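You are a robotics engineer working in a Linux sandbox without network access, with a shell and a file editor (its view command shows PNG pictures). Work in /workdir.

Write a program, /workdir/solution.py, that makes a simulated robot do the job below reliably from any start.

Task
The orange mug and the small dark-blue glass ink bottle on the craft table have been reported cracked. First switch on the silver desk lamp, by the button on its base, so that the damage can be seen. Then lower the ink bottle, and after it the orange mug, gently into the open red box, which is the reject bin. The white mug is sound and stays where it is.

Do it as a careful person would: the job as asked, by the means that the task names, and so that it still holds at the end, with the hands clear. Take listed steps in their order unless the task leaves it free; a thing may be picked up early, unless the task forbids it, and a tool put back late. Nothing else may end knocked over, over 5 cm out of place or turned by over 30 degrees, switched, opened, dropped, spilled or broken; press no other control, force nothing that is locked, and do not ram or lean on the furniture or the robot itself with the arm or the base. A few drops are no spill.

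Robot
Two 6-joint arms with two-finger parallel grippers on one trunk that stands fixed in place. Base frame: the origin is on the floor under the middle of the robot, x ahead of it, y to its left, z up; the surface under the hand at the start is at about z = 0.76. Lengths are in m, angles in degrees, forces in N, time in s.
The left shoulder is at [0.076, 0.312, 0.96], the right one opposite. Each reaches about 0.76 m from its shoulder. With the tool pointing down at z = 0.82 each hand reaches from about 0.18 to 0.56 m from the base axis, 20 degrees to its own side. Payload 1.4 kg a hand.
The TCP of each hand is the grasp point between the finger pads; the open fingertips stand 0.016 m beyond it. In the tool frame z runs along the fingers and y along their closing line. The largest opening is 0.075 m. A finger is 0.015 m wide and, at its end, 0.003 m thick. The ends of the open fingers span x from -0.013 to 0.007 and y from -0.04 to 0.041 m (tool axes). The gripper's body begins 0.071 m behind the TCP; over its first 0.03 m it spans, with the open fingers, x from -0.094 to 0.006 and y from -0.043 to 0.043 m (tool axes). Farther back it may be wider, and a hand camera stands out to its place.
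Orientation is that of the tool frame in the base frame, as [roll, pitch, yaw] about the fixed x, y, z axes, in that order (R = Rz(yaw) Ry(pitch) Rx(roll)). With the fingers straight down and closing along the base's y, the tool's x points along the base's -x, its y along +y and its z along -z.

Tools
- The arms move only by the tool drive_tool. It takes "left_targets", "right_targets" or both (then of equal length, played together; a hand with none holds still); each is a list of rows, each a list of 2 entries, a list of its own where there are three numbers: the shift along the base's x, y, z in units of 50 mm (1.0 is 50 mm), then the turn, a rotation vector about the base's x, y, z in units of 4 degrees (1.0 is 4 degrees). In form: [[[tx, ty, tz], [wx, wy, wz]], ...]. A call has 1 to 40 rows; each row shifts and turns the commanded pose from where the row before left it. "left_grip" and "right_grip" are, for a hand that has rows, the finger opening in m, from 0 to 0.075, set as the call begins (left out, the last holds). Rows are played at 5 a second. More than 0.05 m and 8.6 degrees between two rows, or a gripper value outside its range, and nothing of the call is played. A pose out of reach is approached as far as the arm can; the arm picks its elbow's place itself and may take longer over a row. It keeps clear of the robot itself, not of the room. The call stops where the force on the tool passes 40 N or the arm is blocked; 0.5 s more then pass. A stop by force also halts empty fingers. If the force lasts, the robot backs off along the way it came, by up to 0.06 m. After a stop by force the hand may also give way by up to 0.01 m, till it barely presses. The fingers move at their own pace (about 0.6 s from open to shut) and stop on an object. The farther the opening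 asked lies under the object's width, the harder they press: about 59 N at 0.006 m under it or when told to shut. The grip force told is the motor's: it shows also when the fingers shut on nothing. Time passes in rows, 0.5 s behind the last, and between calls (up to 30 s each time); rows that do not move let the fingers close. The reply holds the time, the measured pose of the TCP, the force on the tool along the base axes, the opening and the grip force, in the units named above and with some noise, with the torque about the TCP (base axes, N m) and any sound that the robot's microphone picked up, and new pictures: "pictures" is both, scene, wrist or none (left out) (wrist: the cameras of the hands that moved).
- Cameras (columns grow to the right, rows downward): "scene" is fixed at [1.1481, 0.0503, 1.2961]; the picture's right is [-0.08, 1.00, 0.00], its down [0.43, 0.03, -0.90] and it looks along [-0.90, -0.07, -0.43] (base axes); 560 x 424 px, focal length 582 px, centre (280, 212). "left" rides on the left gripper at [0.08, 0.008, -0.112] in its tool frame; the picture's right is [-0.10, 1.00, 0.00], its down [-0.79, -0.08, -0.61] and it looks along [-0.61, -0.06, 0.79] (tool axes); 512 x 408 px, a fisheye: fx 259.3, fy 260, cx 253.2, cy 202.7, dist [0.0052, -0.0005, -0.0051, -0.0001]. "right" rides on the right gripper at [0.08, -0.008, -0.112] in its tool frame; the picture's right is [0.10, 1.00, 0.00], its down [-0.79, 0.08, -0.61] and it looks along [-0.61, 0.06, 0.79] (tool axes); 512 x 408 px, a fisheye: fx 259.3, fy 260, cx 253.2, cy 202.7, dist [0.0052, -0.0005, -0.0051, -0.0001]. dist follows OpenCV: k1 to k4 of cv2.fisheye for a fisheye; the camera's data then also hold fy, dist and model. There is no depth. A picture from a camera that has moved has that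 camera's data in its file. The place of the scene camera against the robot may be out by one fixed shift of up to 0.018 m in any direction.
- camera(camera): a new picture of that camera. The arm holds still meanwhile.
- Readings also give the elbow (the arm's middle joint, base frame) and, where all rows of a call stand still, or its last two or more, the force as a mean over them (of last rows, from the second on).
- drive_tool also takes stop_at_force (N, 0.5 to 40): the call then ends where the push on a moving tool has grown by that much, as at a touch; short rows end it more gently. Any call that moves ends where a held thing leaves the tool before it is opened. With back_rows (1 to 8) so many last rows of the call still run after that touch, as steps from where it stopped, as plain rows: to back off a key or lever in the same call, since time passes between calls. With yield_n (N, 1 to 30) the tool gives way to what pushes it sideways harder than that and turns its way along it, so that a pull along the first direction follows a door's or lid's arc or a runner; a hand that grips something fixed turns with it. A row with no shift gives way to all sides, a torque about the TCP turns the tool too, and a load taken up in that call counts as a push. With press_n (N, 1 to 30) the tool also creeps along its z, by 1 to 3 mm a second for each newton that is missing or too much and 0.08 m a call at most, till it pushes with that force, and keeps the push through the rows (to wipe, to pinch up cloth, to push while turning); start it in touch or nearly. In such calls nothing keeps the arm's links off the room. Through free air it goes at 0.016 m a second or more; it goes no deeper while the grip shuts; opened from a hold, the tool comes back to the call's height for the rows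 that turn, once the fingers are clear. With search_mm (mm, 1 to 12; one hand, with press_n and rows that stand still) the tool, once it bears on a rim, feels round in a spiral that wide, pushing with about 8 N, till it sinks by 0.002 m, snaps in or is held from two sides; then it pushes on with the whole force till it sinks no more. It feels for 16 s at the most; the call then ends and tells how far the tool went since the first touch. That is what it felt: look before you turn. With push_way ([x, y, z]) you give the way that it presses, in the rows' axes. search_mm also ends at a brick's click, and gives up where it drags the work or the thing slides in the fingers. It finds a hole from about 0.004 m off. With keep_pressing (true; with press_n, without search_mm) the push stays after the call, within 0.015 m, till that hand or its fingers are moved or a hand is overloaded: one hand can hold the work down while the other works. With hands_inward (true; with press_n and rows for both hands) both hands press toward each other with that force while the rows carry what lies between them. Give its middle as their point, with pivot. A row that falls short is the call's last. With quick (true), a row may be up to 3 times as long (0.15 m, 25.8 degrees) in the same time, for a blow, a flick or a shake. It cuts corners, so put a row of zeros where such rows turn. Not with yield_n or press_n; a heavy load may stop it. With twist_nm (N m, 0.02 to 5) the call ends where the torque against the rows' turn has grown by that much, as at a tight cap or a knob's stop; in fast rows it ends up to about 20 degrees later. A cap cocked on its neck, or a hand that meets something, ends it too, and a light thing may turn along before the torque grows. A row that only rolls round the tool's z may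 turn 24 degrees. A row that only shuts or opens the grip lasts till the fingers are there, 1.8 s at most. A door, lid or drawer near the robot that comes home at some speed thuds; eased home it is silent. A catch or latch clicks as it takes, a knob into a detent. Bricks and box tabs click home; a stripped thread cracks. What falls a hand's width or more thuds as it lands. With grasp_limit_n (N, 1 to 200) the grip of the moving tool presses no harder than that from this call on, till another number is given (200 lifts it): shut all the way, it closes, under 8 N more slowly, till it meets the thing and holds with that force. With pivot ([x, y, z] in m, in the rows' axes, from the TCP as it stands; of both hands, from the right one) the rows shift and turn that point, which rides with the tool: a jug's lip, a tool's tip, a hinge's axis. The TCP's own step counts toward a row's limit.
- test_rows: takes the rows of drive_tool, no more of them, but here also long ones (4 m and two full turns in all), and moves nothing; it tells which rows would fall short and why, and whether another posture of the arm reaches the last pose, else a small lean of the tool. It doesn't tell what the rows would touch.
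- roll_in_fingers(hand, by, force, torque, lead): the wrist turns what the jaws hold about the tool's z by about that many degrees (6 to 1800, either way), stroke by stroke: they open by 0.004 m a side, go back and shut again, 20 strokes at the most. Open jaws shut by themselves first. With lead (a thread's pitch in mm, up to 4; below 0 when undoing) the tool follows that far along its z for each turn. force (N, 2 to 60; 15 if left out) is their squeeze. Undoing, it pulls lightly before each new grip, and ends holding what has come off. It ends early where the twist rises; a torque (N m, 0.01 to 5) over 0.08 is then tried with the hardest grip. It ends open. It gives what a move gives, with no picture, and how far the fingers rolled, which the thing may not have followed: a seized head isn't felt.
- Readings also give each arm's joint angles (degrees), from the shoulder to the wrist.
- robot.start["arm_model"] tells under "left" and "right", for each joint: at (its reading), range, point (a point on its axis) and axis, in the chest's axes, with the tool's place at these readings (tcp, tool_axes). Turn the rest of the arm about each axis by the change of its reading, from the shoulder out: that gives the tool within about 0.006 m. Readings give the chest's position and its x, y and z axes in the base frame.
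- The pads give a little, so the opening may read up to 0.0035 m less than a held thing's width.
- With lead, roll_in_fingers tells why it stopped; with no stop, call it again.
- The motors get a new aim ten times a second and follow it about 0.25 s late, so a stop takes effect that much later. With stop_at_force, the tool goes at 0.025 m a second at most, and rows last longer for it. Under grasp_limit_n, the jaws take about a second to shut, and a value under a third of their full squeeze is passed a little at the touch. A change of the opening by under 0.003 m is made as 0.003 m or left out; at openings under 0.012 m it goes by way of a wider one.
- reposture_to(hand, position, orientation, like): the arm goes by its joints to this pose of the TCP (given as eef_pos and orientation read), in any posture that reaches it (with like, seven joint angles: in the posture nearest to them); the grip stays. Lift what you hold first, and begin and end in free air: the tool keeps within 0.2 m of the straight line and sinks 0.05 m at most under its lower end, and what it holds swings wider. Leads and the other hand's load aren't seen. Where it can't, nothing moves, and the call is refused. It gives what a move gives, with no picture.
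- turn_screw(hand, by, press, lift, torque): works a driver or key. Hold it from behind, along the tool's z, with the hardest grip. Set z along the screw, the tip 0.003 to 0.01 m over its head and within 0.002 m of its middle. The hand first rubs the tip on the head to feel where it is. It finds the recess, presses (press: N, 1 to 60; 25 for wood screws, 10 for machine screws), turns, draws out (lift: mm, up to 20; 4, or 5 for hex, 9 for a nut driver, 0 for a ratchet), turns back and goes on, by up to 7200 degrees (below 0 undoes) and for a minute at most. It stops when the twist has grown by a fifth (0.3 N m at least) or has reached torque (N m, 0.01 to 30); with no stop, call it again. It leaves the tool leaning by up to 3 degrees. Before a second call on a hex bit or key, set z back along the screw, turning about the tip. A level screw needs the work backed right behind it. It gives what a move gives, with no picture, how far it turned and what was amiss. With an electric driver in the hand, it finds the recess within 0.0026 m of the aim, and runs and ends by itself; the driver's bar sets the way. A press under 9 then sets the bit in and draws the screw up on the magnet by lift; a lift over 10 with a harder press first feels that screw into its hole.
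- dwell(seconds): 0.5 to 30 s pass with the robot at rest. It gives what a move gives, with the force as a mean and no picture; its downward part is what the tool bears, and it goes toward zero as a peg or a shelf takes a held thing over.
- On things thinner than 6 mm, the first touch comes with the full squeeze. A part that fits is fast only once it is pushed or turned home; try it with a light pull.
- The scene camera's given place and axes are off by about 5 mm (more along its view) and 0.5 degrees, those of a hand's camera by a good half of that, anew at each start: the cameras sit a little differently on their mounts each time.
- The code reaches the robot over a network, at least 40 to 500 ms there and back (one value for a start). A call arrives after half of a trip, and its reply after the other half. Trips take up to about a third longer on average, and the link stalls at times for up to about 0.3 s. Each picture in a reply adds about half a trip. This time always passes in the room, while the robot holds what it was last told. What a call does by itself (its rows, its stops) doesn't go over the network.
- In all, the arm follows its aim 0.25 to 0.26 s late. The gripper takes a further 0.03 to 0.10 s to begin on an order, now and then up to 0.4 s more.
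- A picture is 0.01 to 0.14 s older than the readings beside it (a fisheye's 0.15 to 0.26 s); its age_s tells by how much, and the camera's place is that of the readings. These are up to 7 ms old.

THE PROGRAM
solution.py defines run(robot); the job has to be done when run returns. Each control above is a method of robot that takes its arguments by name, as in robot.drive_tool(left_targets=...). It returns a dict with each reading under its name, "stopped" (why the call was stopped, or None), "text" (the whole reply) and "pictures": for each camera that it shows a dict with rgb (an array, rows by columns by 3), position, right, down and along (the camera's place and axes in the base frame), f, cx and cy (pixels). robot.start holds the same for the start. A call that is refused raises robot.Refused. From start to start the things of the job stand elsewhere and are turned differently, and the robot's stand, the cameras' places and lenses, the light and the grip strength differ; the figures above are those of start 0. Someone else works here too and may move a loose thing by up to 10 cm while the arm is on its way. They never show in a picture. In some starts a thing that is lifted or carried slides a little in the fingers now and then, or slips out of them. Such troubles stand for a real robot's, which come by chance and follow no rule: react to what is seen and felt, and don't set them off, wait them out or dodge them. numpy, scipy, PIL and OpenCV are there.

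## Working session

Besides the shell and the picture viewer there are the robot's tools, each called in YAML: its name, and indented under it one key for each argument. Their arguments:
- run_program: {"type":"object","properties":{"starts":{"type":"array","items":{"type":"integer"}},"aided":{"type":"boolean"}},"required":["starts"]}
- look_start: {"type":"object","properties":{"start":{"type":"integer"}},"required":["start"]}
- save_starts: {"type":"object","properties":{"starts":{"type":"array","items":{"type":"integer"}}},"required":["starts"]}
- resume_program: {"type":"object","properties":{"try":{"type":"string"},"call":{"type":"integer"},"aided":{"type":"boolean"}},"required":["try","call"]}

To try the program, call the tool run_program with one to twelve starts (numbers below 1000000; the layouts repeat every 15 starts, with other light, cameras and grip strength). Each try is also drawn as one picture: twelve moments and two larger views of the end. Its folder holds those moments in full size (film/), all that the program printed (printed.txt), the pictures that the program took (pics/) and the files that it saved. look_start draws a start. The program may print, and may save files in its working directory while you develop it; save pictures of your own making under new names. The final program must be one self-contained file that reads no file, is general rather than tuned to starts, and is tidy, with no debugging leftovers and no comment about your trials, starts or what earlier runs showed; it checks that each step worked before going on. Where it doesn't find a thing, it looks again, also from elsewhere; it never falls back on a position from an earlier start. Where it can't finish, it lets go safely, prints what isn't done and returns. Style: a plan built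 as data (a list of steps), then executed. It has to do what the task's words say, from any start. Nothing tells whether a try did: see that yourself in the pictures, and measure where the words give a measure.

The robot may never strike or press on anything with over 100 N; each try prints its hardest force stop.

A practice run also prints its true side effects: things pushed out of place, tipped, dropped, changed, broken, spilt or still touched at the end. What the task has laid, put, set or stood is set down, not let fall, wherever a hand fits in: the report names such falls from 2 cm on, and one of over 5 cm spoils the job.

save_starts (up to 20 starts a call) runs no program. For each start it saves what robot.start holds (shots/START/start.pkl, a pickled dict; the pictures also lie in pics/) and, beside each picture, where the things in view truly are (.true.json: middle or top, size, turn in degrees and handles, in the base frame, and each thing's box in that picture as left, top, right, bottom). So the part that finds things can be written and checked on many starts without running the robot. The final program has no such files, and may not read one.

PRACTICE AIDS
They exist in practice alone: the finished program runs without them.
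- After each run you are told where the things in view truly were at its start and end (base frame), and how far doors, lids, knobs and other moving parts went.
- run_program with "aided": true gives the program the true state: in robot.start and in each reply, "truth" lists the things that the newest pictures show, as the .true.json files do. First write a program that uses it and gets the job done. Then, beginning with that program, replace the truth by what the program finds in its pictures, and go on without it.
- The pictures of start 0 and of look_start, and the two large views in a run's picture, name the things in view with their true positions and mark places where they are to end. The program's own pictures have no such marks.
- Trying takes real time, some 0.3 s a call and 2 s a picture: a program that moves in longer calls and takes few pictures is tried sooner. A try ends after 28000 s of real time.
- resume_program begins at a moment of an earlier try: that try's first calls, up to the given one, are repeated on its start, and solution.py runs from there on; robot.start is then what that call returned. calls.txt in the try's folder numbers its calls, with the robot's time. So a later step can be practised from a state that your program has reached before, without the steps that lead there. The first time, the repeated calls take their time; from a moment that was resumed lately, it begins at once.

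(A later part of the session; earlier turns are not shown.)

```bash
cd /workdir && cat src/c_arm.py src/e_plan.py
```

```text
# ---------------------------------------------------------------- one arm

OUT_OF_REACH = "hand out of reach"
EMPTY_GAP = {"bottle": 0.02, "mug": 0.002}  # under its thinnest part


class Arm:
    """An arm's readings, kinematics and motions. Poses given to it are true poses: `error` is
    the step from the read pose of the tool to the true one."""

    FRICTION = np.array([0.25, 0.55, 0.55, 0.4, 0.42, 0.3]) * DEG  # how far joints trail their aim
    STIFFNESS = np.array([80, 80, 80, 10, 10, 10])  # N m to the radian
    STRAIGHTEST_ELBOW = 24 * DEG

    def __init__(self, robot, side):
        self.robot, self.side = robot, side
        start = robot.start
        model = start["arm_model"][side]
        chest = Pose(np.array(start["chest axes"], float).T, np.array(start["chest position"], float))
        self.live = [k for k, (low, high) in enumerate(model["range"]) if high > low]
        self.rest = np.array(model["at"])[self.live] * DEG
        self.limits = np.array(model["range"])[self.live].T * DEG
        self.limits[0, 2] = self.STRAIGHTEST_ELBOW
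        self.pivots = chest.points(np.array(model["point"])[self.live])
        self.hinges = unit(np.array(model["axis"])[self.live] @ chest.axes.T)
        tool = Rotation.from_matrix(np.array(model["tool_axes"]).T).as_matrix()
        self.rest_tool = chest @ Pose(tool, np.array(model["tcp"]))
        self.error = np.zeros(6)
        self.held, self.hold = None, None  # the thing in the fingers and its pose in the tool's frame
        self.least_gap = 0.0  # under this, the load has slid
        self.sag = self.bare_sag = np.zeros(6)  # how far joints rest from their aim, friction apart
        self.sag_gain = 0.5
        self.clicks = 0
        self.read(start)
        self.command = self.reading
        self.stated_mount = self.mount = self.reading.inverse() @ camera_pose(start["pictures"][side])

    def read(self, reply):
        angles = Rotation.from_euler("xyz", reply[self.side + "_orientation"], degrees=True)
        self.reading = Pose(angles.as_matrix(), np.array(reply[self.side + "_eef_pos"], float))
        self.joints = np.array(reply[self.side + "_joint angles"])[self.live] * DEG
        self.gap, self.squeeze = reply[self.side + "_finger_gap"], reply[self.side + "_grasp_force"]

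    def listen(self, reply):
        self.clicks += sum(line.count("click") for line in reply["text"].splitlines() if line.startswith("heard"))

    @property
    def pose(self):
        return self.reading.moved(self.error)

    def outward(self, point):
        """The heading from the shoulder to a point."""
        return bearing(point - self.pivots[0])

    def way_out(self, pose):
        """Straight up with a load, else the steepest way up in the plane between the fingers."""
        closing = pose.axes[..., 1]
        return UP if self.held else unit(UP - closing[..., 2:] * closing)

    def forward(self, joints):
        """The tool's pose and the joints' points and axes."""
        chain = Pose(np.eye(3), np.zeros(3))
        points, axes = [], []
        for k, (pivot, hinge) in enumerate(zip(self.pivots, self.hinges)):
            swing = turn(np.multiply.outer(joints[..., k] - self.rest[k], hinge))
            chain = chain @ Pose(swing, pivot - swing @ pivot)
            points.append(chain.point(pivot))
            axes.append(chain.axes @ hinge)
        return chain @ self.rest_tool, np.stack(points, -2), np.stack(axes, -2)

    def solve(self, goal, rounds=16):
        """Joint angles for poses as read, and by how much they miss."""
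        joints = np.broadcast_to(self.joints, goal.origin.shape[:-1] + (6,))
        for _ in range(rounds):
            tool, points, axes = self.forward(joints)
            twist = 0.5 * np.cross(tool.axes, goal.axes, axis=-2).sum(axis=-1)
            miss = np.concatenate([0.2 * twist, goal.origin - tool.origin], -1)
            slopes = np.concatenate([0.2 * axes, np.cross(axes, tool.origin[..., None, :] - points)], -1)
            normal = slopes @ np.swapaxes(slopes, -1, -2) + 1e-4 * np.eye(6)
            change = np.linalg.solve(normal, slopes @ miss[..., None])[..., 0]
            change /= np.maximum(1, np.abs(change).max(axis=-1, keepdims=True) / 0.5)
            joints = np.clip(joints + change, *self.limits)
        return joints, np.linalg.norm(miss, axis=-1)

    def drive(self, aims, grip=None, pause=2, **options):
        """Play a list of commanded poses, then pause for some rows. Gives the reason for a stop."""
        aims = [self.command] + aims + (aims[-1:] or [self.command]) * pause
        if grip is not None:
            options[self.side + "_grip"] = float(np.clip(grip, 0, OPEN))
        for first in range(0, len(aims) - 1, 40):
            part = aims[first:first + 41]
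            steps = [a.step_to(b) for a, b in zip(part, part[1:])]
            rows = [[(s[3:] / 0.05).tolist(), (s[:3] / (4 * DEG)).tolist()] for s in steps]
            reply = self.robot.drive_tool(**{self.side + "_targets": rows}, **options)
            self.read(reply)
            self.listen(reply)
            stop = reply["stopped"] or (OUT_OF_REACH if OUT_OF_REACH in reply["text"] else None)
            self.command = self.reading if stop else part[-1]
            if self.held and (self.gap < self.least_gap or self.squeeze < 4 or "left the tool" in (stop or "")):
                self.report_slip()
            if stop:
                return stop
        return None

    def report_slip(self):
        """The load has moved in the fingers: let them close up, and tell whether they still have it."""
        name, self.held = self.held, None
        for _ in range(8):
            gap = self.gap
            self.drive([], pause=3)
            if self.gap < EMPTY_GAP[name] or (abs(self.gap - gap) < 0.001 and self.squeeze > 4):
                break
        if self.gap >= EMPTY_GAP[name]:
            self.held, self.least_gap = name, self.gap_floor()
            raise Trouble(f"the {name} slid in the fingers")
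        self.unload()
        raise Trouble(f"the {name} slipped out of the fingers")

    @staticmethod
    def line(start, end, pace):
        """Poses from start to end that ease in and out; pace is the mean length of a row."""
        step = start.step_to(end)
        count = int(extent(step) / pace) + 1
        return [start.moved(step * (1 - np.cos(np.pi * (k + 1) / count)) / 2) for k in range(count)]

    def led(self, pose, joints, lead):
        """The aim that lies beyond a pose by these joint angles."""
        return pose.moved(self.forward(joints)[0].step_to(self.forward(joints + lead)[0]))

    def move(self, goal, pace=0.01, **options):
        """Go straight to a pose, with each joint's aim leading by its friction and its sag."""
        aim = goal.moved(-self.error)
        step = self.reading.step_to(aim)
        step *= min(1, 0.03 / (extent(step) + 1e-9))
        marks = [self.reading, self.reading.moved(step), aim.moved(-step), aim, self.command]
        now, early, late, wanted, pulled = self.solve(stack(marks))[0]
        ways = [np.sign(change) * (np.abs(change) > 0.1 * DEG) for change in (early - now, wanted - late)]
        slack = np.clip(pulled - now - self.sag, -self.FRICTION, self.FRICTION)
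        first, last = (self.sag + np.where(way, way * self.FRICTION, slack) for way in ways)
        start, end = self.led(self.reading, now, first), self.led(aim, wanted, last)
        stop = self.drive(self.line(self.command, start, 0.015) + self.line(start, end, pace), **options)
        reached = self.solve(self.reading)[0]
        if not stop and extent(self.reading.step_to(aim)) > 0.03:  # at a joint's end rows fall short untold
            self.command = self.led(self.reading, reached, self.sag)
        elif not stop:
            self.sag = self.sag + np.where(ways[1], self.sag_gain * np.clip(wanted - reached, -3 * DEG, 3 * DEG), 0)
            self.sag_gain = max(0.25, self.sag_gain * 0.65)
        return stop

    def settle(self, goal, within):
        """Move to a pose and take out what is left over, unless something is in the way."""
        for attempt in range(3):
            if self.distance(goal) < within or (attempt and self.distance(goal) > 0.02):
                break
            stop = self.move(goal)
            if stop:
                return stop
        return None

    def push(self, point, force):
        """Bear straight down with a point of the tool, by bending each joint's spring for its
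        share of the force. Gives how far the point sank."""
        joints = self.solve(self.reading)[0]
        tool, pivots, hinges = self.forward(joints)
        torques = np.cross(hinges, tool.point(point) - pivots) @ -UP * force
        lead = self.sag + torques / self.STIFFNESS + np.tanh(torques / 0.1) * self.FRICTION
        height = self.reading.point(point)[2]
        self.drive(self.line(self.command, self.led(self.reading, joints, lead), 0.008))
        return height - self.reading.point(point)[2]

    def gap_floor(self):
        """A solid thing keeps its width in the fingers, while a pinched wall may settle."""
        return self.gap - 0.002 if self.gap > 0.025 else EMPTY_GAP["mug"]

    def load(self, name, hold):
        self.held, self.hold, self.least_gap = name, hold, self.gap_floor()
        self.bare_sag, self.sag_gain = self.sag, 0.9

    def unload(self):
        self.held, self.sag = None, self.bare_sag

    def grip(self, gap, **options):
        self.drive([], grip=gap, pause=6, **options)

    def distance(self, goal):
        return np.linalg.norm(goal.origin - self.pose.origin)

    def view(self):
        """A new picture, and the tool's read pose that goes with it."""
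        reply = self.robot.camera(camera=self.side)
        self.listen(reply)
        picture = reply["pictures"][self.side]
        return View(picture, self.mount.inverse(), self.gap), camera_pose(picture) @ self.stated_mount.inverse()

    def calibrate_mount(self):
        """Find where the camera truly sits, from the open fingertips in its picture."""
        view, _ = self.view()
        tips = [("dark", finger(side, self.gap, [0.016, 0.0])) for side in (-1, 1)]
        tool = self.stated_mount.inverse()
        fit = view.fit(np.zeros(3), np.eye(3) * 0.003 ** 2, tool.shifted, tips, np.zeros(view.size, bool), [8, 5, 3, 2])
        if fit.met > 0.45:
            self.mount = tool.shifted(fit.state).inverse()
        return fit.met > 0.45


# ---------------------------------------------------------------- choosing poses

# The ways to take a thing that stands or lies, best first. The pads close on a point that is `along`
# the thing's x, `aside` of it along the closing line, and at a height. Headings count from the thing's
# x if it lies, else from the way the arm reaches. `gaps` bound the opening of a good hold, and
# `rolls` are turns of the whole grip about the thing's axis.
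Grip = namedtuple("Grip", "opening along aside height headings leans hover gaps rolls", defaults=[[0]])
ROUND, STEEP, SLANTED = np.arange(-60, 70, 10) * DEG, np.arange(10, 42, 4) * DEG, np.arange(20, 58, 4) * DEG
GRIPS = {
    ("bottle", False): [Grip(OPEN, 0, 0, 0.026, ROUND, STEEP, 0.06, (0.044, 0.057)),
                        Grip(0.063, 0, 0, 0.026, ROUND * 2, STEEP, 0.06, (0.044, 0.057))],
    ("bottle", True): [Grip(0.066, -0.011, 0, 0.018, [0, np.pi], STEEP, 0.055, (0.044, 0.057)),
                       Grip(OPEN, 0, 0, 0.025, [np.pi / 2, -np.pi / 2], STEEP, 0.05, (0.062, 0.073))],
    ("mug", False): [Grip(0.038, 0, 0.029, 0.069, ROUND, SLANTED, 0.045, (0.002, 0.022))],
    ("mug", True): [Grip(OPEN, 0, 0, 0.034, [0, np.pi], np.union1d(STEEP, SLANTED), 0.055, (0.06, 0.073),
                         np.arange(-32, 33, 8) * DEG)],
}
LYING_ROLLS = {"bottle": [-14, 0, 14], "mug": [-14, 0, 16, 32]}  # to lean the hand off a wall of the box
SQUEEZE = {"bottle": 20, "mug": 60}
PAD = np.array([-0.004, 0.0, 0.008])

# The lamp above its base as (start, end, radius), with y the way that its arm points.
LAMP_TURN = -147.4 * DEG
LAMP_RODS = [([0, 0, 0.03], [0, -0.048, 0.285], 0.018), ([0, -0.02, 0.07], [0, -0.04, 0.17], 0.008),
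             ([0, -0.048, 0.285], [0, 0.17, 0.425], 0.018), ([0, 0.185, 0.43], [0, 0.2, 0.39], 0.035),
             ([0, 0.222, 0.345], [0, 0.215, 0.36], 0.07)]
STAND_MIDDLE, STAND_HALF = np.array([0.0, 0.0, 0.84]), np.array([0.163, 0.435, 0.031])


def to_rod(points, start, end, radius):
    axis = np.subtract(end, start)
    share = np.clip((points - start) @ axis / (axis @ axis), 0, 1)
    return np.linalg.norm(points - start - share[..., None] * axis, axis=-1) - radius


def to_solid(*outsides):
    """Distance to a solid, from the distances beyond each of its pairs of faces."""
    outsides = np.stack(outsides)
    return np.linalg.norm(np.maximum(outsides, 0), axis=0) + np.minimum(outsides.max(axis=0), 0)


def to_thing(name, points):
    """Distance to a thing from points in its frame. "handle" is the mug's handle alone."""
    x, y, z = np.moveaxis(points, -1, 0)
    if name == "box":
        wall = to_solid(np.abs(x) - BOX_HALF, np.abs(y) - BOX_HALF) + BOX_WALL / 2
        return to_solid(np.abs(wall) - BOX_WALL / 2, z - BOX_HEIGHT)
    if name == "bottle":
        return np.minimum(to_solid(np.hypot(x, y) - BOTTLE_RADIUS, z - 0.05),
                          to_solid(np.hypot(x, y) - 0.016, z - BOTTLE_HEIGHT))
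    if name == "lamp":
        points = points @ yawed(LAMP_TURN)
        return np.min([to_rod(points, *r) for r in LAMP_RODS], axis=0)
    if name == "lamp base":
        return to_solid(np.hypot(x, y) - 0.085, z - 0.025)
    handle = to_solid(np.abs(x - 0.054) - 0.02, np.abs(y) - 0.006, z - 0.081)
    return handle if name == "handle" else np.minimum(handle, to_solid(np.hypot(x, y) - MUG_RADIUS, z - MUG_HEIGHT))


def balls(points, radius):
    return np.c_[points, np.full(len(points), radius)]


def hand_balls(gap):
    """The hand as balls (x, y, z, radius) in the tool's frame."""
    fingers = [finger(side, gap, [0.016, 0.004, -0.008, -0.02, -0.032, -0.044, -0.056, -0.07], 4) for side in (-1, 1)]
    return np.vstack([balls(np.vstack(fingers), 0.0),
                      balls(grid([-0.08, -0.044, -0.008], [-0.05, -0.025, 0, 0.025, 0.05], [-0.085]), 0.016),
                      balls(grid([-0.044], [0], [-0.115, -0.15, -0.18]), 0.034),
                      balls(grid([-0.08, -0.112], [0], [-0.166]), 0.035),
                      balls(grid([0.0, 0.025, 0.05, 0.07], [0], [-0.13]), 0.014),
                      balls(grid([0.093], [-0.008, 0.008], [-0.128]), 0.02)])


def load_balls(name):
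    """A carried thing as balls in its own frame."""
    if name == "bottle":
        return balls(lathe((BOTTLE_RADIUS, 0), (BOTTLE_RADIUS, 0.04), (0.0155, BOTTLE_HEIGHT), sides=16), 0.0)
    return np.vstack([balls(lathe(*[(MUG_RADIUS, z) for z in (0, 0.04, 0.07, MUG_HEIGHT)], sides=20), 0.0),
                      balls(HANDLE, 0.006)])


def clearance(scene, arm, poses, gap, at=None):
    """For tool poses, the least room round the hand, its load and the forearm, and the least
    room of a joint to its limits (a millimetre to the degree). at names the thing being worked on."""
    aims = Pose(turn(-arm.error[:3]) @ poses.axes, poses.origin - arm.error[3:])
    joints, miss = arm.solve(aims)
    slack = np.minimum(joints - arm.limits[0], arm.limits[1] - joints).min(axis=-1) / DEG * 0.001 - 3 * miss
    hand = hand_balls(gap)
    if arm.held:
        load = load_balls(arm.held)
        hand = np.vstack([hand, np.c_[arm.hold.points(load[:, :3]), load[:, 3]]])
    links = arm.forward(joints)[1]
    forearm = [links[:, 3] + share * (links[:, 2] - links[:, 3]) for share in (0, 0.2, 0.4, 0.6)]
    points = np.concatenate([poses.points(hand[:, :3]), np.stack(forearm, 1)], axis=1)
    room = np.minimum(to_solid(*np.moveaxis(np.abs(points - STAND_MIDDLE) - STAND_HALF, -1, 0)),
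                      points[..., 2] - TABLE + 0.03)
    for name in scene.known - {arm.held}:
        local = scene.pose(name).inverse().points(points)
        solids = {"lamp": ["lamp", "lamp base"]}.get(name, [name])
        if name == at:
            solids = {"lamp": ["lamp"], "mug": ["handle"] * (not scene.lies(name))}.get(name, [])
        for solid in solids:
            room = np.minimum(room, to_thing(solid, local))
    return (room - np.r_[hand[:, 3], [0.042] * 4]).min(axis=-1), slack


def best_pose(scene, arm, poses, gap, rise, merit, at=None, enough=0.02):
    """The pose with the most room, there and on the way down to it, plus merit; and its room."""
    def worth(room, slack):
        return np.minimum(room, enough) + 8 * np.minimum(room - 0.003, 0) + 0.5 * np.minimum(slack, 0.025)

    room, slack = clearance(scene, arm, poses, gap, at)
    short = np.argsort(-worth(room, slack) - merit)[:150]
    poses, room, slack, merit = poses.pick(short), room[short], slack[short], merit[short]
    room_above, slack_above = clearance(scene, arm, poses.shifted(rise * arm.way_out(poses)), gap, at)
    room = np.min([room, room_above, 10 * slack + 0.002], axis=0)
    away = np.array([np.linalg.norm(arm.pose.step_to(Pose(*pose)) * [0.1, 0.1, 0.1, 1, 1, 0]) for pose in zip(*poses)])
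    best = np.argmax(worth(room, np.minimum(slack, slack_above + 0.01)) + merit - 0.004 * np.tanh(away / 0.015))
    return poses.pick(best), room[best]


def choose_press(scene, arm):
    button = scene.pose("lamp").point(BUTTON)
    turns, leans = grid(np.arange(-70, 80, 10) * DEG, np.arange(20, 45, 5) * DEG).T
    axes = tool_axes(np.round(arm.outward(button), 1) + turns, leans)
    merit = -0.01 * np.abs(turns) - 0.02 * leans
    return best_pose(scene, arm, Pose(axes, button - axes @ FINGERTIP), 0.0, 0.04, merit, "lamp", 0.035)


def choose_grasp(scene, arm, name, grip):
    middle = scene.spot(name).point([grip.along, 0, grip.height])
    outward = np.round(arm.outward(middle), 1)
    headings, leans, asides, rolls = grid(grip.headings, grip.leans, np.unique([-grip.aside, grip.aside]), grip.rolls).T
    headings = headings + (scene.place(name)[2] if scene.lies(name) else outward)
    ahead = 0.03 * (leans - 21 * DEG) * (asides != 0)  # centres a slanted finger inside the mug
    axes = tool_axes(headings, leans)
    poses = Pose(axes, Pose(yawed(headings), middle).point(np.c_[ahead, asides, 0 * ahead]) - axes @ PAD)
    poses = scene.pose(name) @ Pose(yawed(rolls), np.zeros(3)) @ scene.pose(name).inverse() @ poses
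    merit = -0.006 * np.abs(wrapped(headings - outward)) - 0.015 * leans - 0.02 * np.abs(rolls)
    return best_pose(scene, arm, poses, grip.opening, grip.hover, merit, name)


def choose_grip(scene, arm, name):
    """The first way to take a thing that leaves the hand room, else the one with the most; and its room."""
    grips = GRIPS[name, scene.lies(name)]
    rooms = [choose_grasp(scene, arm, name, grip)[1] for grip in grips]
    best = np.argmax(np.minimum(rooms, 0.004))
    return grips[best], rooms[best]


def load_spot(scene, arm):
    """The frame that the load would rest on, in the tool's frame."""
    return arm.hold @ scene.posture(arm.held).inverse()


def levelled(scene, arm):
    """The tool's pose, at heading 0, relative to the spot that its load rests level on."""
    spot = load_spot(scene, arm)
    axes = turn(np.cross((arm.pose @ spot).axes[:, 2], UP)) @ arm.pose.axes
    axes = yawed(-bearing(np.cross(axes[:, 1], UP))) @ axes
    return Pose(axes, -axes @ spot.origin)


def choose_spot(scene, arm):
    """Where to set the load down in the box; the bottle leaves as much room as it can for the mug."""
    box = scene.pose("box")
    spots = np.arange(-0.042, 0.043, 0.007)
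    options = grid(spots, spots, np.arange(-180, 180, 10) * DEG)
    turns = wrapped(scene.place("box")[2] + options[:, 2] - arm.outward(box.origin))
    options, turns = options[np.abs(turns) < 75 * DEG], turns[np.abs(turns) < 75 * DEG]
    feet = box.points(np.c_[options[:, :2], np.full(len(options), BOX_WALL)])
    poses = Pose(yawed(arm.outward(box.origin) + turns), feet) @ levelled(scene, arm)
    rolls = LYING_ROLLS[arm.held] if scene.lies(arm.held) else [0]
    loads = [poses @ arm.hold @ Pose(yawed(roll * DEG), np.zeros(3)) for roll in rolls]
    loads = Pose(*map(np.concatenate, zip(*loads)))
    merit, enough = -0.002 * (np.abs(turns) + np.abs(rolls)[:, None] * DEG).ravel(), 0.016
    if arm.held == "bottle":
        mug_spots = loads.inverse().points(box.points(grid([-0.03, 0.03], [-0.03, 0.03], [0.03])))
        merit, enough = merit + 0.25 * to_thing("bottle", mug_spots).max(axis=1), 0.012
    return best_pose(scene, arm, loads @ arm.hold.inverse(), release_gap(arm), 0.04, merit, enough=enough)


def release_gap(arm):
    return min(OPEN, arm.gap + (0.012 if arm.held == "bottle" else 0.016))


def choose_route(scene, arm, goal, at=None):
    """Waypoints to a pose: straight if there is room, else by way of higher or nearer places."""
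    start = arm.pose
    step = start.step_to(goal)
    back = -yawed(arm.outward(start.origin + step[3:] / 2))[:, 0]
    routes = [[goal]]
    for share, turned, up, near in grid([0, 0.5, 1], [0, 0.5, 1], [-0.06, 0, 0.05, 0.1], [0, 0.05, 0.1]):
        via = start.moved(np.r_[step[:3] * turned, step[3:] * share + up * UP + near * back])
        if via.origin[2] > min(start.origin[2], goal.origin[2]) - 0.001:
            routes.append([via, goal])

    def judge(route):
        legs = list(zip([start] + route, route))
        poses = [a.moved(a.step_to(b) * share) for a, b in legs for share in np.linspace(0, 1, 9)]
        room, slack = clearance(scene, arm, stack(poses), arm.gap, at)
        wanted = np.minimum(0.025, np.linspace(room[0], room[-1], len(room)))
        lack = np.max(wanted - room) + np.max(np.minimum(0.003, min(slack[0], slack[-1])) - slack).clip(0)
        return max(lack, 0), sum(np.linalg.norm(b.origin - a.origin) for a, b in legs)

    if judge(routes[0])[0] < 0.004:
        return routes[0]
    return min(routes, key=lambda route: np.dot(judge(route), [1, 0.03]))
```

```bash
cd /workdir && cat src/d_scene.py
```

```text
# ---------------------------------------------------------------- what stands where

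SEED_COLOURS = {"box": "red", "mug": "orange", "bottle": "blue"}
TURNS = {"box": np.arange(-40, 50, 10) * DEG, "mug": [0.0], "bottle": [0.0]}
LYING_TURNS = {"mug": np.arange(-90, 90, 15) * DEG, "bottle": np.arange(-180, 180, 15) * DEG}
ALL_ROUND = np.arange(0, 360, 4) * DEG
FARTHEST_MOVE = 0.16
LEAST_SIGHT = {"box": 0.25, "mug": 0.45, "bottle": 0.45}
BOX_OPENING = [(None, grid([-0.08, 0.08], [-0.08, 0.08], [BOX_HEIGHT]))]
FLOOR = TABLE + BOX_WALL


def on_level(view, camera, pixel, level):
    """Where a pixel's ray meets a level plane within the arms' range, else None."""
    ray = camera.axes @ view.ray(pixel)
    if ray[2] < -0.15:
        point = camera.origin + ray * (level - camera.origin[2]) / ray[2]
        if 0.15 < point[0] < 0.8 and abs(point[1]) < 0.65:
            return point
    return None


class Scene:
    """A Kalman filter over both hands' errors and each thing's place. A place is x, y, yaw and
    whether the thing lies on its side (0 or 1, which the filter leaves as it is)."""

    SLOTS = {"left": slice(0, 6), "right": slice(6, 12), "box": slice(12, 16),
             "mug": slice(16, 20), "bottle": slice(20, 24), "lamp": slice(24, 28)}

    def __init__(self):
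        self.state = np.zeros(28)
        self.spread = np.diag(([3 * DEG] * 3 + [0.006] * 3) * 2 + [0.05, 0.05, 0.3, 0.1] * 4) ** 2
        self.known = set()
        self.may_lie = set()  # things that may be either way up
        self.out_of_sight = set()  # things that the last picture could not have shown
        self.last_look = {}
        self.handle_votes = np.zeros(len(ALL_ROUND))

    def place(self, name):
        return self.state[self.SLOTS[name]]

    def in_box(self, name, place=None):
        if name == "box" or "box" not in self.known or (place is None and name not in self.known):
            return False
        place = self.place(name) if place is None else place
        return np.abs(self.pose("box").inverse().point([place[0], place[1], 0])[:2]).max() < BOX_HALF

    def lies(self, name, place=None):
        return bool((self.place(name) if place is None else place)[3] > 0.5)

    def posture(self, name, place=None):
        return LYING[name] if self.lies(name, place) else STANDING

    def spot(self, name, place=None):
        """The level frame on the surface below a thing."""
        x, y, yaw, _ = place = self.place(name) if place is None else place
        return Pose(yawed(yaw), np.array([x, y, FLOOR if self.in_box(name, place) else TABLE]))

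    def pose(self, name, place=None):
        return self.spot(name, place) @ self.posture(name, place)

    def middle(self, name, place=None):
        return self.pose(name, place).point(UP * HEIGHTS[name] / 2)

    def restart(self, name, place, doubt=0.05):
        """Take a thing to be newly put at about this place."""
        slot = self.SLOTS[name]
        self.state[slot] = place
        self.spread[slot, :] = self.spread[:, slot] = 0
        self.spread[slot, slot] = np.diag([doubt, doubt, 0.3, 0.1]) ** 2
        self.known.add(name)
        if name == "mug":
            self.handle_votes = 0.01 * np.cos(ALL_ROUND - place[2])

    def put(self, name, spot, doubt=0.05):
        self.restart(name, np.r_[spot.origin[:2], bearing(spot.axes[:, 0]), self.lies(name)], doubt)

    def move(self, name, place):
        """Take a thing to have been moved here, with all that is in it."""
        move = self.pose(name, place) @ self.pose(name).inverse()
        for inside in [other for other in self.known if name == "box" and self.in_box(other)]:
            self.put(inside, move @ self.spot(inside))
        self.restart(name, place)

    def loosen(self, name, doubts):
        self.spread[self.SLOTS[name], self.SLOTS[name]] += np.diag(doubts) ** 2

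    def hidden(self, view, camera, name, place, blind):
        """The pixels in which other things may cover one at this place."""
        hidden, into = blind.copy(), camera.inverse()
        away = np.linalg.norm(self.middle(name, place) - camera.origin)
        for other in self.known - {name, "lamp"}:
            pose = into @ self.pose(other)
            if other == "box" and self.in_box(name, place):
                hidden |= view.cover(SHAPES["box"], pose) & ~view.cover(BOX_OPENING, pose, 0)
            elif np.linalg.norm(self.middle(other) - camera.origin) < away or (name == "box" and self.in_box(other)):
                hidden |= view.cover(COVERS[other], pose)
        return hidden

    def share_in_sight(self, view, camera, name, blind):
        cover = view.cover(SHAPES[name], camera.inverse() @ self.pose(name), 0)
        return np.sum(cover & ~self.hidden(view, camera, name, self.place(name), blind)) / (np.sum(cover) + 1)

    def slide(self, view, camera, name, place, hidden, reach):
        """The best match near a place: its score, its place and the share in sight."""
        into = camera.inverse()
        score, shift, sight = view.match(SHAPES[name], into @ self.pose(name, place), hidden, reach)
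        middle = self.middle(name, place)
        point = on_level(view, camera, view.project(into.point(middle)) + shift, middle[2])
        if point is None:
            return 0.0, place, sight
        place = np.r_[point[:2], place[2:]]
        if name != "box":  # a small thing that is cut by the picture's edge fits in too many ways
            sight *= view.framed(SHAPES[name], into @ self.pose(name, place)) ** 3
        return score, place, sight

    def search(self, view, camera, name, place, hidden_at, reach):
        """Like slide, but over all turns too; the given turn is kept unless another fits better."""
        _, place, _ = self.slide(view, camera, name, place, hidden_at(place), reach)
        hidden = hidden_at(place)
        turns, reach = (LYING_TURNS[name], reach) if self.lies(name, place) else (TURNS[name], 10)
        tries = [self.slide(view, camera, name, place + [0, 0, extra, 0], hidden, reach) for extra in turns]
        return tries[np.argmax([t[0] + 0.01 * (extra == 0) for t, extra in zip(tries, turns)])]

    def matches(self, view, camera, name, hidden_at):
        """Scores and places at which the picture may show a thing, first trying where it was."""
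        if name in self.known:
            score, place, sight = self.search(view, camera, name, self.place(name).copy(), hidden_at, 30)
            if score > 0.55 and sight > LEAST_SIGHT[name]:
                yield score, place
        for pixel, _, _ in blobs(view.masks[SEED_COLOURS[name]] * ~view.blind)[:5]:
            point = on_level(view, camera, pixel, TABLE + HEIGHTS[name] / 2)
            if point is not None and self.may_be_at(name, point):
                for lies in (0, 1) if name in self.may_lie else (self.lies(name),):
                    seed = np.r_[point[:2], self.place(name)[2], lies]
                    score, place, sight = self.search(view, camera, name, seed, hidden_at, 40)
                    if score > 0.6 and sight > 0.6:
                        yield score, place

    def may_be_at(self, name, point):
        return name not in self.known or np.linalg.norm(point[:2] - self.place(name)[:2]) < FARTHEST_MOVE

    def find_handle(self, view, camera, hidden):
        """Turn the mug to where the pictures so far show its handle best."""
        into, place = camera.inverse(), self.place("mug")
        line = np.vstack([np.linspace(a, b, 4, endpoint=False) for a, b in zip(HANDLE, HANDLE[1:])])
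        lines = self.posture("mug").points(line) @ yawed(-ALL_ROUND) + self.spot("mug").origin
        pixels = view.project(into.points(lines))
        clear = sample((~(hidden | view.cover(SHAPES["mug"], into @ self.pose("mug"), 2))).astype(np.float32), pixels)
        votes = np.mean((sample(view.masks["orange"], pixels) - 0.4) * clear, axis=1)
        self.handle_votes = 0.85 * self.handle_votes + gaussian_filter1d(votes, 1, mode="wrap")
        if self.lies("mug"):
            ends = place[2] + np.array([0, np.pi])
            place[2] = ends[np.interp(ends, ALL_ROUND, self.handle_votes, period=2 * np.pi).argmax()]
        else:
            place[2] = ALL_ROUND[self.handle_votes.argmax()]

    def button_like(self, view, camera, hidden, darkness):
        """The places of round dark spots that have the button's size."""
        for pixel, area, size in blobs((view.dip < darkness) & ~hidden):
            button = on_level(view, camera, pixel, TABLE + BUTTON[2] - 0.003)
            if button is not None and area > 0.6 * size.prod() and size.max() < 1.8 * size.min():
                radius = 0.0075 * view.focal[0] / np.linalg.norm(button - camera.origin)
                if 0.55 < area / (np.pi * radius ** 2) < 1.8 and self.may_be_at("lamp", button):
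                    yield button

    def lamp_matches(self, view, camera, hidden):
        """The same for the lamp: its button where it was, or else one with the edge of the base round it."""
        for darkness in (0.52, 0.42, 0.64) if "lamp" in self.known else ():
            for button in self.button_like(view, camera, hidden, darkness):
                shift = (button - self.pose("lamp").point(BUTTON))[:2]
                if np.linalg.norm(shift) < 0.012:
                    yield 1.0, self.place("lamp") + np.r_[shift, 0, 0]
        rings = (SHAPES["lamp"][0][1] - BUTTON + 0.003 * UP) @ yawed(-ALL_ROUND)
        scales = np.arange(0.88, 1.13, 0.03)[:, None, None, None]
        for darkness in (0.42, 0.52):
            for button in self.button_like(view, camera, hidden, darkness):
                support = view.ring_support((rings + scales * (button - camera.origin)) @ camera.axes, hidden).max(axis=0)
                if support.max() > 0.33:
                    yaw = ALL_ROUND[support.argmax()]
                    yield support.max() + 0.22, np.r_[(button - yawed(yaw) @ BUTTON)[:2], yaw, 0]

    def has_moved(self, view, camera_at, name, place):
        """Whether a thing shows farther from its old place than the doubts about both allow."""
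        if name not in self.known or np.abs(place[2:] - self.place(name)[2:]).max() > 12 * DEG:
            return True

        def pixel(state):
            return view.project(camera_at(state).inverse().point(self.middle(name, state[self.SLOTS[name]])))

        expected = pixel(self.state)
        slopes = np.column_stack([(pixel(self.state + 1e-5 * e) - expected) / 1e-5 for e in np.eye(28)])
        off = view.project(camera_at(self.state).inverse().point(self.middle(name, place))) - expected
        return off @ np.linalg.solve(slopes @ self.spread @ slopes.T + 4 * np.eye(2), off) > 14

    def refitted(self, view, camera_at, name, place, hidden, moved):
        """A copy of the scene with a thing fitted to the picture, starting from a place; and that fit."""
        scene, slot = deepcopy(self), self.SLOTS[name]
        if moved:
            scene.move(name, place)
        guess = scene.state.copy()
        guess[slot] = place
        fit = view.fit(scene.state, scene.spread, lambda x: camera_at(x).inverse() @ scene.pose(name, x[slot]),
                       SHAPES[name], hidden, [7, 5, 3, 2], guess)
        scene.state, scene.spread = fit.state, fit.spread
        if name == "mug":
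            scene.find_handle(view, camera_at(fit.state), hidden)
        return scene, fit

    def locate(self, view, camera_at, name, blind):
        """Update from the match of a thing that the picture's edges bear out best; true if there is one."""
        camera, fitted = camera_at(self.state), []

        def hidden_at(place):
            return self.hidden(view, camera, name, place, blind)

        matches = (self.lamp_matches(view, camera, hidden_at(self.place(name)) if name in self.known else blind)
                   if name == "lamp" else self.matches(view, camera, name, hidden_at))
        for score, place in matches:
            place[2] = self.place(name)[2] + wrapped(place[2] - self.place(name)[2])
            moved = self.has_moved(view, camera_at, name, place)
            scene, fit = self.refitted(view, camera_at, name, place, hidden_at(place), moved)
            if not moved and fit.met < 0.8:
                other, better = self.refitted(view, camera_at, name, place, hidden_at(place), True)
                if better.met > max(0.75, fit.met + 0.15):
                    scene, fit, moved = other, better, True
            if fit.met > (0.1 if score > 0.85 else 0.4):
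                doubt = 0.08 * place[3] + moved * (0.12 if fit.met > 0.7 else 0.75)
                fitted.append(((fit.met - 0.3) * fit.tried * score * (1 - doubt), scene))
            if fit.met > 0.8 and score > 0.7 and name in self.known - self.may_lie:
                break
        if fitted:
            vars(self).update(vars(max(fitted, key=lambda f: f[0])[1]))
        return bool(fitted)

    def follow_hold(self, view, arm):
        """Measure how the held thing sits in the fingers; true if it was seen."""
        parts, drops = SHAPES[arm.held], np.arange(0, 0.04, 0.012)
        poses = [arm.mount.inverse() @ arm.hold.shifted(-drop * UP @ arm.pose.axes) for drop in drops]
        matches = [view.match(parts, pose, view.blind, 30) for pose in poses]
        best = np.argmax([match[0] for match in matches] - 2 * drops)
        pose, (score, shift, _) = poses[best], matches[best]
        if score < 0.3:
            return False
        middle = pose.point(UP * HEIGHTS[arm.held] / 2)
        guess = np.r_[0, 0, 0, view.ray(view.project(middle) + shift) * np.linalg.norm(middle) - middle]
        centred = Pose(pose.axes, middle)

        def posed(step):
            return centred.moved(step) @ centred.inverse() @ pose

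        spread = np.diag([0.15] * 3 + [0.01] * 3) ** 2
        fit = view.fit(np.zeros(6), spread, posed, parts, view.blind, [14, 10, 6, 4, 2.5], guess)
        if fit.met > 0.4:
            arm.hold = arm.mount @ posed(fit.state)
        return fit.met > 0.4

    def look(self, arm, follow=True):
        """Take a picture with a hand's camera and update from it. Gives the names of what it showed."""
        view, reading = arm.view()
        way = np.linalg.norm(reading.origin - self.last_look.get(arm.side, reading.origin))
        self.last_look[arm.side] = reading.origin
        self.loosen(arm.side, [(0.15 + 2 * way) * DEG] * 3 + [0.001 + 0.02 * way] * 3)
        for name in SHAPES:
            self.loosen(name, [0.0007, 0.0007, 0.01, 0])

        def camera_at(state):
            return reading.moved(state[self.SLOTS[arm.side]]) @ arm.mount

        seen, blind = set(), view.blind
        if arm.held:
            if follow and self.follow_hold(view, arm):
                seen.add(arm.held)
            blind = blind | view.cover(COVERS[arm.held], arm.mount.inverse() @ arm.hold, 5)
        for name in SHAPES:
            if name != arm.held and (name != "lamp" or arm.side == "left") and self.locate(view, camera_at, name, blind):
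                seen.add(name)
        self.out_of_sight = {name for name in self.known - seen - {"lamp"}
                             if self.share_in_sight(view, camera_at(self.state), name, blind) < LEAST_SIGHT[name] + 0.1}
        arm.error = self.state[self.SLOTS[arm.side]].copy()
        return seen
```

```bash
cd /workdir && cat src/f_job.py
```

```text
# ---------------------------------------------------------------- the steps

# Places to look from: position, heading and lean.
LOOKOUTS = {
    "left": [((0.27, 0.25, 0.97), -15, 36), ((0.26, 0.33, 0.97), -30, 36), ((0.27, 0.19, 1.0), 0, 32)],
    "right": [((0.23, -0.19, 1.05), 5, 14), ((0.33, -0.08, 1.03), 15, 25), ((0.26, -0.07, 1.05), 30, 15),
              ((0.38, -0.24, 1.03), 35, 28), ((0.33, -0.26, 1.04), -10, 20), ((0.42, -0.12, 1.04), 15, 22)],
}
BOX_LOOKOUTS = [(0, 0.05), (40, 0.03), (-40, 0.03), (0, 0.1)]  # turn, and distance short of the middle
ABOVE_THINGS = TABLE + 0.15
CARRY_HEIGHT = BOX_HEIGHT + 0.03
LONGEST_SLIDE = 0.05  # of a load that is still in the fingers
LEAST_ROOM = -0.003  # the hand may brush past a light thing where there is no other way


class Job:
    def __init__(self, robot):
        self.left, self.right = Arm(robot, "left"), Arm(robot, "right")
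        self.scene = Scene()
        self.taken_from = self.dark_glow = None
        self.lowered = set()

    def travel(self, arm, goal, at=None, **options):
        for pose in choose_route(self.scene, arm, goal, at):
            stop = arm.move(pose, 0.018 if arm.held else 0.028, **options)
            if stop and stop != OUT_OF_REACH:
                raise Trouble(f"the {arm.side} hand was stopped on its way: {stop}")

    def rise(self, arm, height=ABOVE_THINGS):
        """Straight up clear of the things, and toward the shoulder where the reach is short."""
        for _ in range(4):
            left = height - arm.pose.origin[2]
            if left < 0.012:
                return
            up, back = arm.way_out(arm.pose), -yawed(arm.outward(arm.pose.origin))[:, 0]
            shifts = min(left, 0.05) * up + np.outer(np.arange(0, 0.06, 0.005), back)
            poses = Pose(np.repeat(arm.pose.axes[None], len(shifts), 0), arm.pose.origin + shifts)
            slack = clearance(self.scene, arm, poses, arm.gap)[1]
            straight = np.argmax(slack > min(0.008, slack.max() - 0.001))
            if straight == 0 and left > 0.05:
                top = arm.pose.shifted(left * up)
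                if clearance(self.scene, arm, Pose(top.axes[None], top.origin[None]), arm.gap)[1][0] > 0.008:
                    arm.move(top)
                    continue
            arm.move(poses.pick(straight))

    def descend(self, arm, goal):
        """Go down to a pose in short stages, so that anything in the way is met softly."""
        start = arm.pose
        step = start.step_to(goal)
        count = int(abs(step[5]) / 0.032) + 1
        for k in range(count):
            stage = start.moved(step * (k + 1) / count)
            if arm.move(stage) or arm.pose.origin[2] > stage.origin[2] + 0.011:
                raise Trouble(f"something is in the way of the {arm.side} hand")

    def lookouts(self, arm):
        return [Pose(tool_axes(heading * DEG, lean * DEG), np.array(position))
                for position, heading, lean in LOOKOUTS[arm.side]]

    def box_lookouts(self):
        middle = self.scene.spot("box").origin
        heading = self.right.outward(middle)
        return [Pose(tool_axes(heading + turned * DEG, 14 * DEG), middle + 0.22 * UP - back * yawed(heading)[:, 0])
                for turned, back in BOX_LOOKOUTS]

    def look_from(self, arm, pose):
        self.rise(arm)
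        self.travel(arm, pose, grip=None if arm.held else OPEN)
        return self.scene.look(arm)

    def seek(self, names):
        """Look from one place after another until these things have been seen."""
        for arm, missing in ((self.right, set(names) - {"lamp"}), (self.left, set(names) & {"lamp"})):
            poses = self.lookouts(arm)
            if arm is self.right and "box" in self.scene.known:
                poses[2:2] = self.box_lookouts()
            for pose in poses:
                if missing:
                    missing -= self.look_from(arm, pose)
            if missing:
                raise Trouble("cannot find the " + " or the ".join(sorted(missing)))

    def survey(self):
        uncalibrated = [arm for arm in (self.left, self.right) if not arm.calibrate_mount()]
        seen = set()
        for arm, number in ((self.right, 0), (self.right, 1), (self.left, 0)):
            seen |= self.look_from(arm, self.lookouts(arm)[number])
            if arm in uncalibrated and arm.calibrate_mount():
                uncalibrated.remove(arm)
        self.seek(set(SHAPES) - seen)

    def home_in(self, arm, name, choose, stages, gap):
        """Come near the pose that choose() gives, through stages of (up, back, tolerance), looking
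        and choosing anew at each, and beginning again if the thing has moved."""
        (goal, room), stage = choose(), 0
        for _ in range(len(stages) + 6):
            if room < -0.02:
                raise Trouble(f"the hand cannot get at the {name}")
            up, back, tolerance = stages[stage]
            offset = up * arm.way_out(goal) - back * yawed(arm.outward(goal.origin))[:, 0]
            if arm.distance(goal.shifted(offset)) > 0.08 or stage == 0:
                self.travel(arm, goal.shifted(offset), grip=gap)
            elif arm.settle(goal.shifted(offset), 0.004):
                self.rise(arm)
                stage = 0
                continue
            if name not in self.scene.look(arm) | self.scene.out_of_sight:
                raise Trouble(f"the {name} is not where it was")
            old, (goal, room) = goal, choose()
            change = np.linalg.norm(old.step_to(goal) * [0.05, 0.05, 0.05, 1, 1, 1])
            if change > 0.025 and stage:
                self.rise(arm, goal.origin[2] + stages[0][0])
                goal, room, stage = old, 0, 0
            elif change < tolerance:
                stage += 1
                if stage == len(stages):
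                    if room < LEAST_ROOM:
                        raise Trouble(f"there is no room for the hand at the {name}")
                    return goal
        raise Trouble(f"the hand does not come to rest over the {name}")

    def lamp_glow(self):
        """How much warmer the table is toward the lamp's head than beside its foot, taken in strips
        so that the fringe of a glaring pool counts; and whether there is such a glare."""
        arm = self.left
        view, reading = arm.view()
        lamp = self.scene.pose("lamp") @ Pose(yawed(LAMP_TURN), np.zeros(3))
        spots = grid(np.arange(-0.18, 0.18, 0.005), np.arange(-0.0975, 0.16, 0.005), [0])
        pixels = view.project(((reading.moved(arm.error) @ arm.mount).inverse() @ lamp).points(spots))
        red, blue = (sample(view.rgb[..., c], pixels) + 1 for c in (0, 2))
        bare = sample((~view.blind).astype(np.float32), pixels) > 0.99
        bare &= (np.linalg.norm(spots, axis=1) > 0.1) & (lamp.points(spots)[:, 0] < lamp.origin[0] + 0.02)

        def colour(low, high):
            strip = bare & (low < spots[:, 1]) & (spots[:, 1] < high)
            if np.count_nonzero(strip) < 8:
                return None
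            strip &= blue >= np.median(blue[strip])
            return np.median(np.log(red / blue)[strip]), np.median(blue[strip])

        plain = colour(-0.1, -0.04)
        pool = [colour(low, low + 0.02) for low in np.arange(0, 0.15, 0.02)]
        pool = [strip for strip in pool if plain and strip and strip[1] > 0.7 * plain[1]]
        if len(pool) < 3:
            raise Trouble("cannot see the table by the lamp")
        warmth, brightness = np.max(pool, axis=0)
        return warmth - plain[0], brightness > 250

    def lamp_is_lit(self):
        """Each click turns the lamp on or off, so after an odd number less light will do as proof."""
        glow, glare = self.lamp_glow()
        if self.dark_glow is None:
            self.dark_glow = glow if self.left.clicks == 0 else 0.0
        print("      glow", round(glow, 3), glare, self.left.clicks)
        if self.left.clicks % 2:
            return glare or glow > self.dark_glow + 0.025
        return glow > self.dark_glow + 0.07

    def press(self, goal, hardest):
        """Set the fingertip on the button and push harder until it clicks."""
        arm = self.left
        clicks = arm.clicks
        arm.settle(goal.shifted(0.008 * UP), 0.003)
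        sag = arm.sag
        arm.move(goal, 0.004)
        arm.sag = sag
        for force in (2, 2, 4, 8, 13, 19, 26, 34):
            astray = np.linalg.norm((arm.pose.point(FINGERTIP) - goal.point(FINGERTIP))[:2]) > 0.012
            if arm.clicks > clicks or force > hardest or astray:
                break
            arm.push(FINGERTIP, force)
        arm.push(FINGERTIP, 0)

    def switch_on_lamp(self):
        arm, scene = self.left, self.scene
        self.rise(arm)
        for hardest in (13, 26, 34):
            goal = self.home_in(arm, "lamp", lambda: choose_press(scene, arm),
                                [(0.12, 0.1, 0.025), (0.06, 0.02, 0.01), (0.025, 0.0, 0.003)], 0.0)
            if self.lamp_is_lit():
                return
            over = arm.pose
            self.press(goal, hardest)
            arm.move(over)
            if self.lamp_is_lit():
                return
        raise Trouble("the lamp stays dark")

    def park_left(self):
        arm = self.left
        self.rise(arm)
        position = arm.pivots[0] * [1, 1, 0] + [0.2, 0.1, 0.98]
        self.travel(arm, Pose(tool_axes(15 * DEG, 20 * DEG), position))

    def take(self, name):
        arm, scene = self.right, self.scene
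        if name in scene.may_lie:  # a near look tells which way up it is
            goal = choose_grasp(scene, arm, name, choose_grip(scene, arm, name)[0])[0]
            self.look_from(arm, goal.shifted(0.1 * arm.way_out(goal) - 0.04 * yawed(arm.outward(goal.origin))[:, 0]))
            scene.may_lie.discard(name)
        grip = choose_grip(scene, arm, name)[0]
        stages = [(grip.hover + 0.045, 0.04, 0.025), (grip.hover, 0.0, 0.005)]
        goal = self.home_in(arm, name, lambda: choose_grasp(scene, arm, name, grip), stages, grip.opening)
        relative = scene.spot(name).origin - goal.origin
        self.descend(arm, goal)
        for _ in range(4):
            arm.settle(goal, 0.004)
            scene.look(arm)  # from so low it may be hidden; then the fingers' gap will tell
            goal = Pose(goal.axes, scene.spot(name).origin - relative)
            off = goal.origin - arm.pose.origin
            if np.linalg.norm(off) < 0.005:
                break
            if np.linalg.norm(off[:2]) > 0.012:
                raise Trouble(f"the {name} has moved")
        else:
            raise Trouble(f"the fingers do not get round the {name}")
        arm.grip(0.0, grasp_limit_n=SQUEEZE[name])
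        if not grip.gaps[0] < arm.gap < grip.gaps[1]:
            arm.grip(grip.opening)
            raise Trouble(f"the fingers did not close on the {name}")
        self.taken_from = arm.pose
        arm.load(name, arm.pose.inverse() @ scene.pose(name))
        scene.known.discard(name)
        scene.loosen(arm.side, [0.5 * DEG] * 3 + [0.003] * 3)
        self.pick_up()

    def pick_up(self):
        """Lift the load in stages and feel how it sits. If it slides off its seat, put it back."""
        arm = self.right
        try:
            for height in (0.02, 0.04, 0.06):
                self.rise(arm, self.taken_from.origin[2] + height)
            self.lift()
        except Trouble:
            if arm.held:
                self.set_down(LONGEST_SLIDE)
            raise
        self.scene.look(arm)

    def foot_height(self):
        """How far the load's lowest point is above the table."""
        arm = self.right
        return (arm.pose @ arm.hold).points(load_balls(arm.held)[:, :3])[:, 2].min() - TABLE

    def lift(self):
        self.rise(self.right, self.right.pose.origin[2] - self.foot_height() + CARRY_HEIGHT)

    def set_down(self, level):
        """Lower the load to this height and on until it is felt to rest, then let go and rise."""
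        arm = self.right
        spot = load_spot(self.scene, arm)
        if self.foot_height() > level:
            arm.move(arm.pose.shifted((level - self.foot_height()) * UP), 0.004)
        laden, arm.sag = arm.sag, arm.bare_sag
        for _ in range(12):
            if arm.push(spot.origin, 2.5) < 0.003:
                break
        if self.foot_height() > level + 0.012:
            arm.sag = laden
            raise Trouble(f"something is in the way of the {arm.held}")
        arm.push(spot.origin, 0)
        self.scene.put(arm.held, arm.pose @ spot, 0.01)
        gap = release_gap(arm)
        arm.unload()
        arm.grip(gap)
        self.rise(arm)

    def lower_into_box(self):
        arm, scene = self.right, self.scene
        stages = [(BOX_HEIGHT + 0.04, 0.03, 0.025), (BOX_HEIGHT + 0.015, 0.0, 0.005)]
        goal = self.home_in(arm, "box", lambda: choose_spot(scene, arm), stages, None)
        box = scene.pose("box")
        self.descend(arm, goal.shifted(0.018 * UP))
        arm.settle(goal.shifted(0.018 * UP), 0.005)
        if "box" in scene.look(arm, follow=False) and np.linalg.norm(scene.pose("box").origin - box.origin) > 0.012:
            raise Trouble("the box has moved")
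        self.set_down(BOX_WALL)

    def inspect_box(self, names):
        """Look into the box from above until these things have been seen in it."""
        missing = set(names)
        for number in range(len(BOX_LOOKOUTS)):
            if missing:
                missing -= set(filter(self.scene.in_box, self.look_from(self.right, self.box_lookouts()[number])))
        if missing:
            raise Trouble("not seen in the box: the " + " and the ".join(sorted(missing)))

    def put_in_box(self, name):
        arm, scene = self.right, self.scene
        if not scene.in_box(name):
            self.lowered.discard(name)
        if name not in self.lowered:
            if scene.in_box(name) and choose_grip(scene, arm, name)[1] < LEAST_ROOM:
                print(f"The {name} has fallen into the box where the fingers cannot get at it.")
            else:
                if not arm.held:
                    self.take(name)
                self.lower_into_box()
            self.lowered.add(name)
        self.inspect_box(self.lowered)

    def clear_hands(self):
        self.rise(self.right)
        self.travel(self.right, self.lookouts(self.right)[0])

    def recover(self, names):
        """After trouble: get clear and look at the things anew. They may have fallen over."""
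        arm, scene = self.right, self.scene
        scene.may_lie |= (set(names) | self.lowered) & set(LYING)
        self.rise(self.left)
        seen = set()
        if arm.held:
            self.lift()
            seen = scene.look(arm) | {arm.held}
            self.lift()
        self.seek(set(names) - seen)

    def let_go(self):
        """Set the load down where it was taken from."""
        arm = self.right
        if arm.held:
            self.lift()
            self.travel(arm, Pose(self.taken_from.axes, np.r_[self.taken_from.origin[:2], arm.pose.origin[2]]))
            arm.move(arm.pose.shifted((0.02 - self.foot_height()) * UP))
            self.set_down(0.0)


Step = namedtuple("Step", "task action arguments needs")
PLAN = [
    Step("find the things on the table", Job.survey, (), ()),
    Step("switch on the desk lamp", Job.switch_on_lamp, (), ("lamp",)),
    Step("take the left hand clear", Job.park_left, (), ()),
    Step("lower the ink bottle into the red box", Job.put_in_box, ("bottle",), ("bottle", "box")),
    Step("lower the orange mug into the red box", Job.put_in_box, ("mug",), ("mug", "box")),
    Step("take the right hand clear", Job.clear_hands, (), ()),
]
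TRIES = 7


def run(robot):
    job = Job(robot)
    for number, step in enumerate(PLAN):
        for attempt in range(TRIES):
            try:
                if attempt:
                    job.recover(step.needs)
                step.action(job, *step.arguments)
                print("Done:", step.task)
                break
            except (Trouble, robot.Refused) as trouble:
                print(f"Trouble ({step.task}): {trouble}")
        else:
            print("Not done:", "; ".join(s.task for s in PLAN[number:]))
            try:
                job.let_go()
            except (Trouble, robot.Refused) as trouble:
                print(f"Trouble (let go): {trouble}")
            return
```

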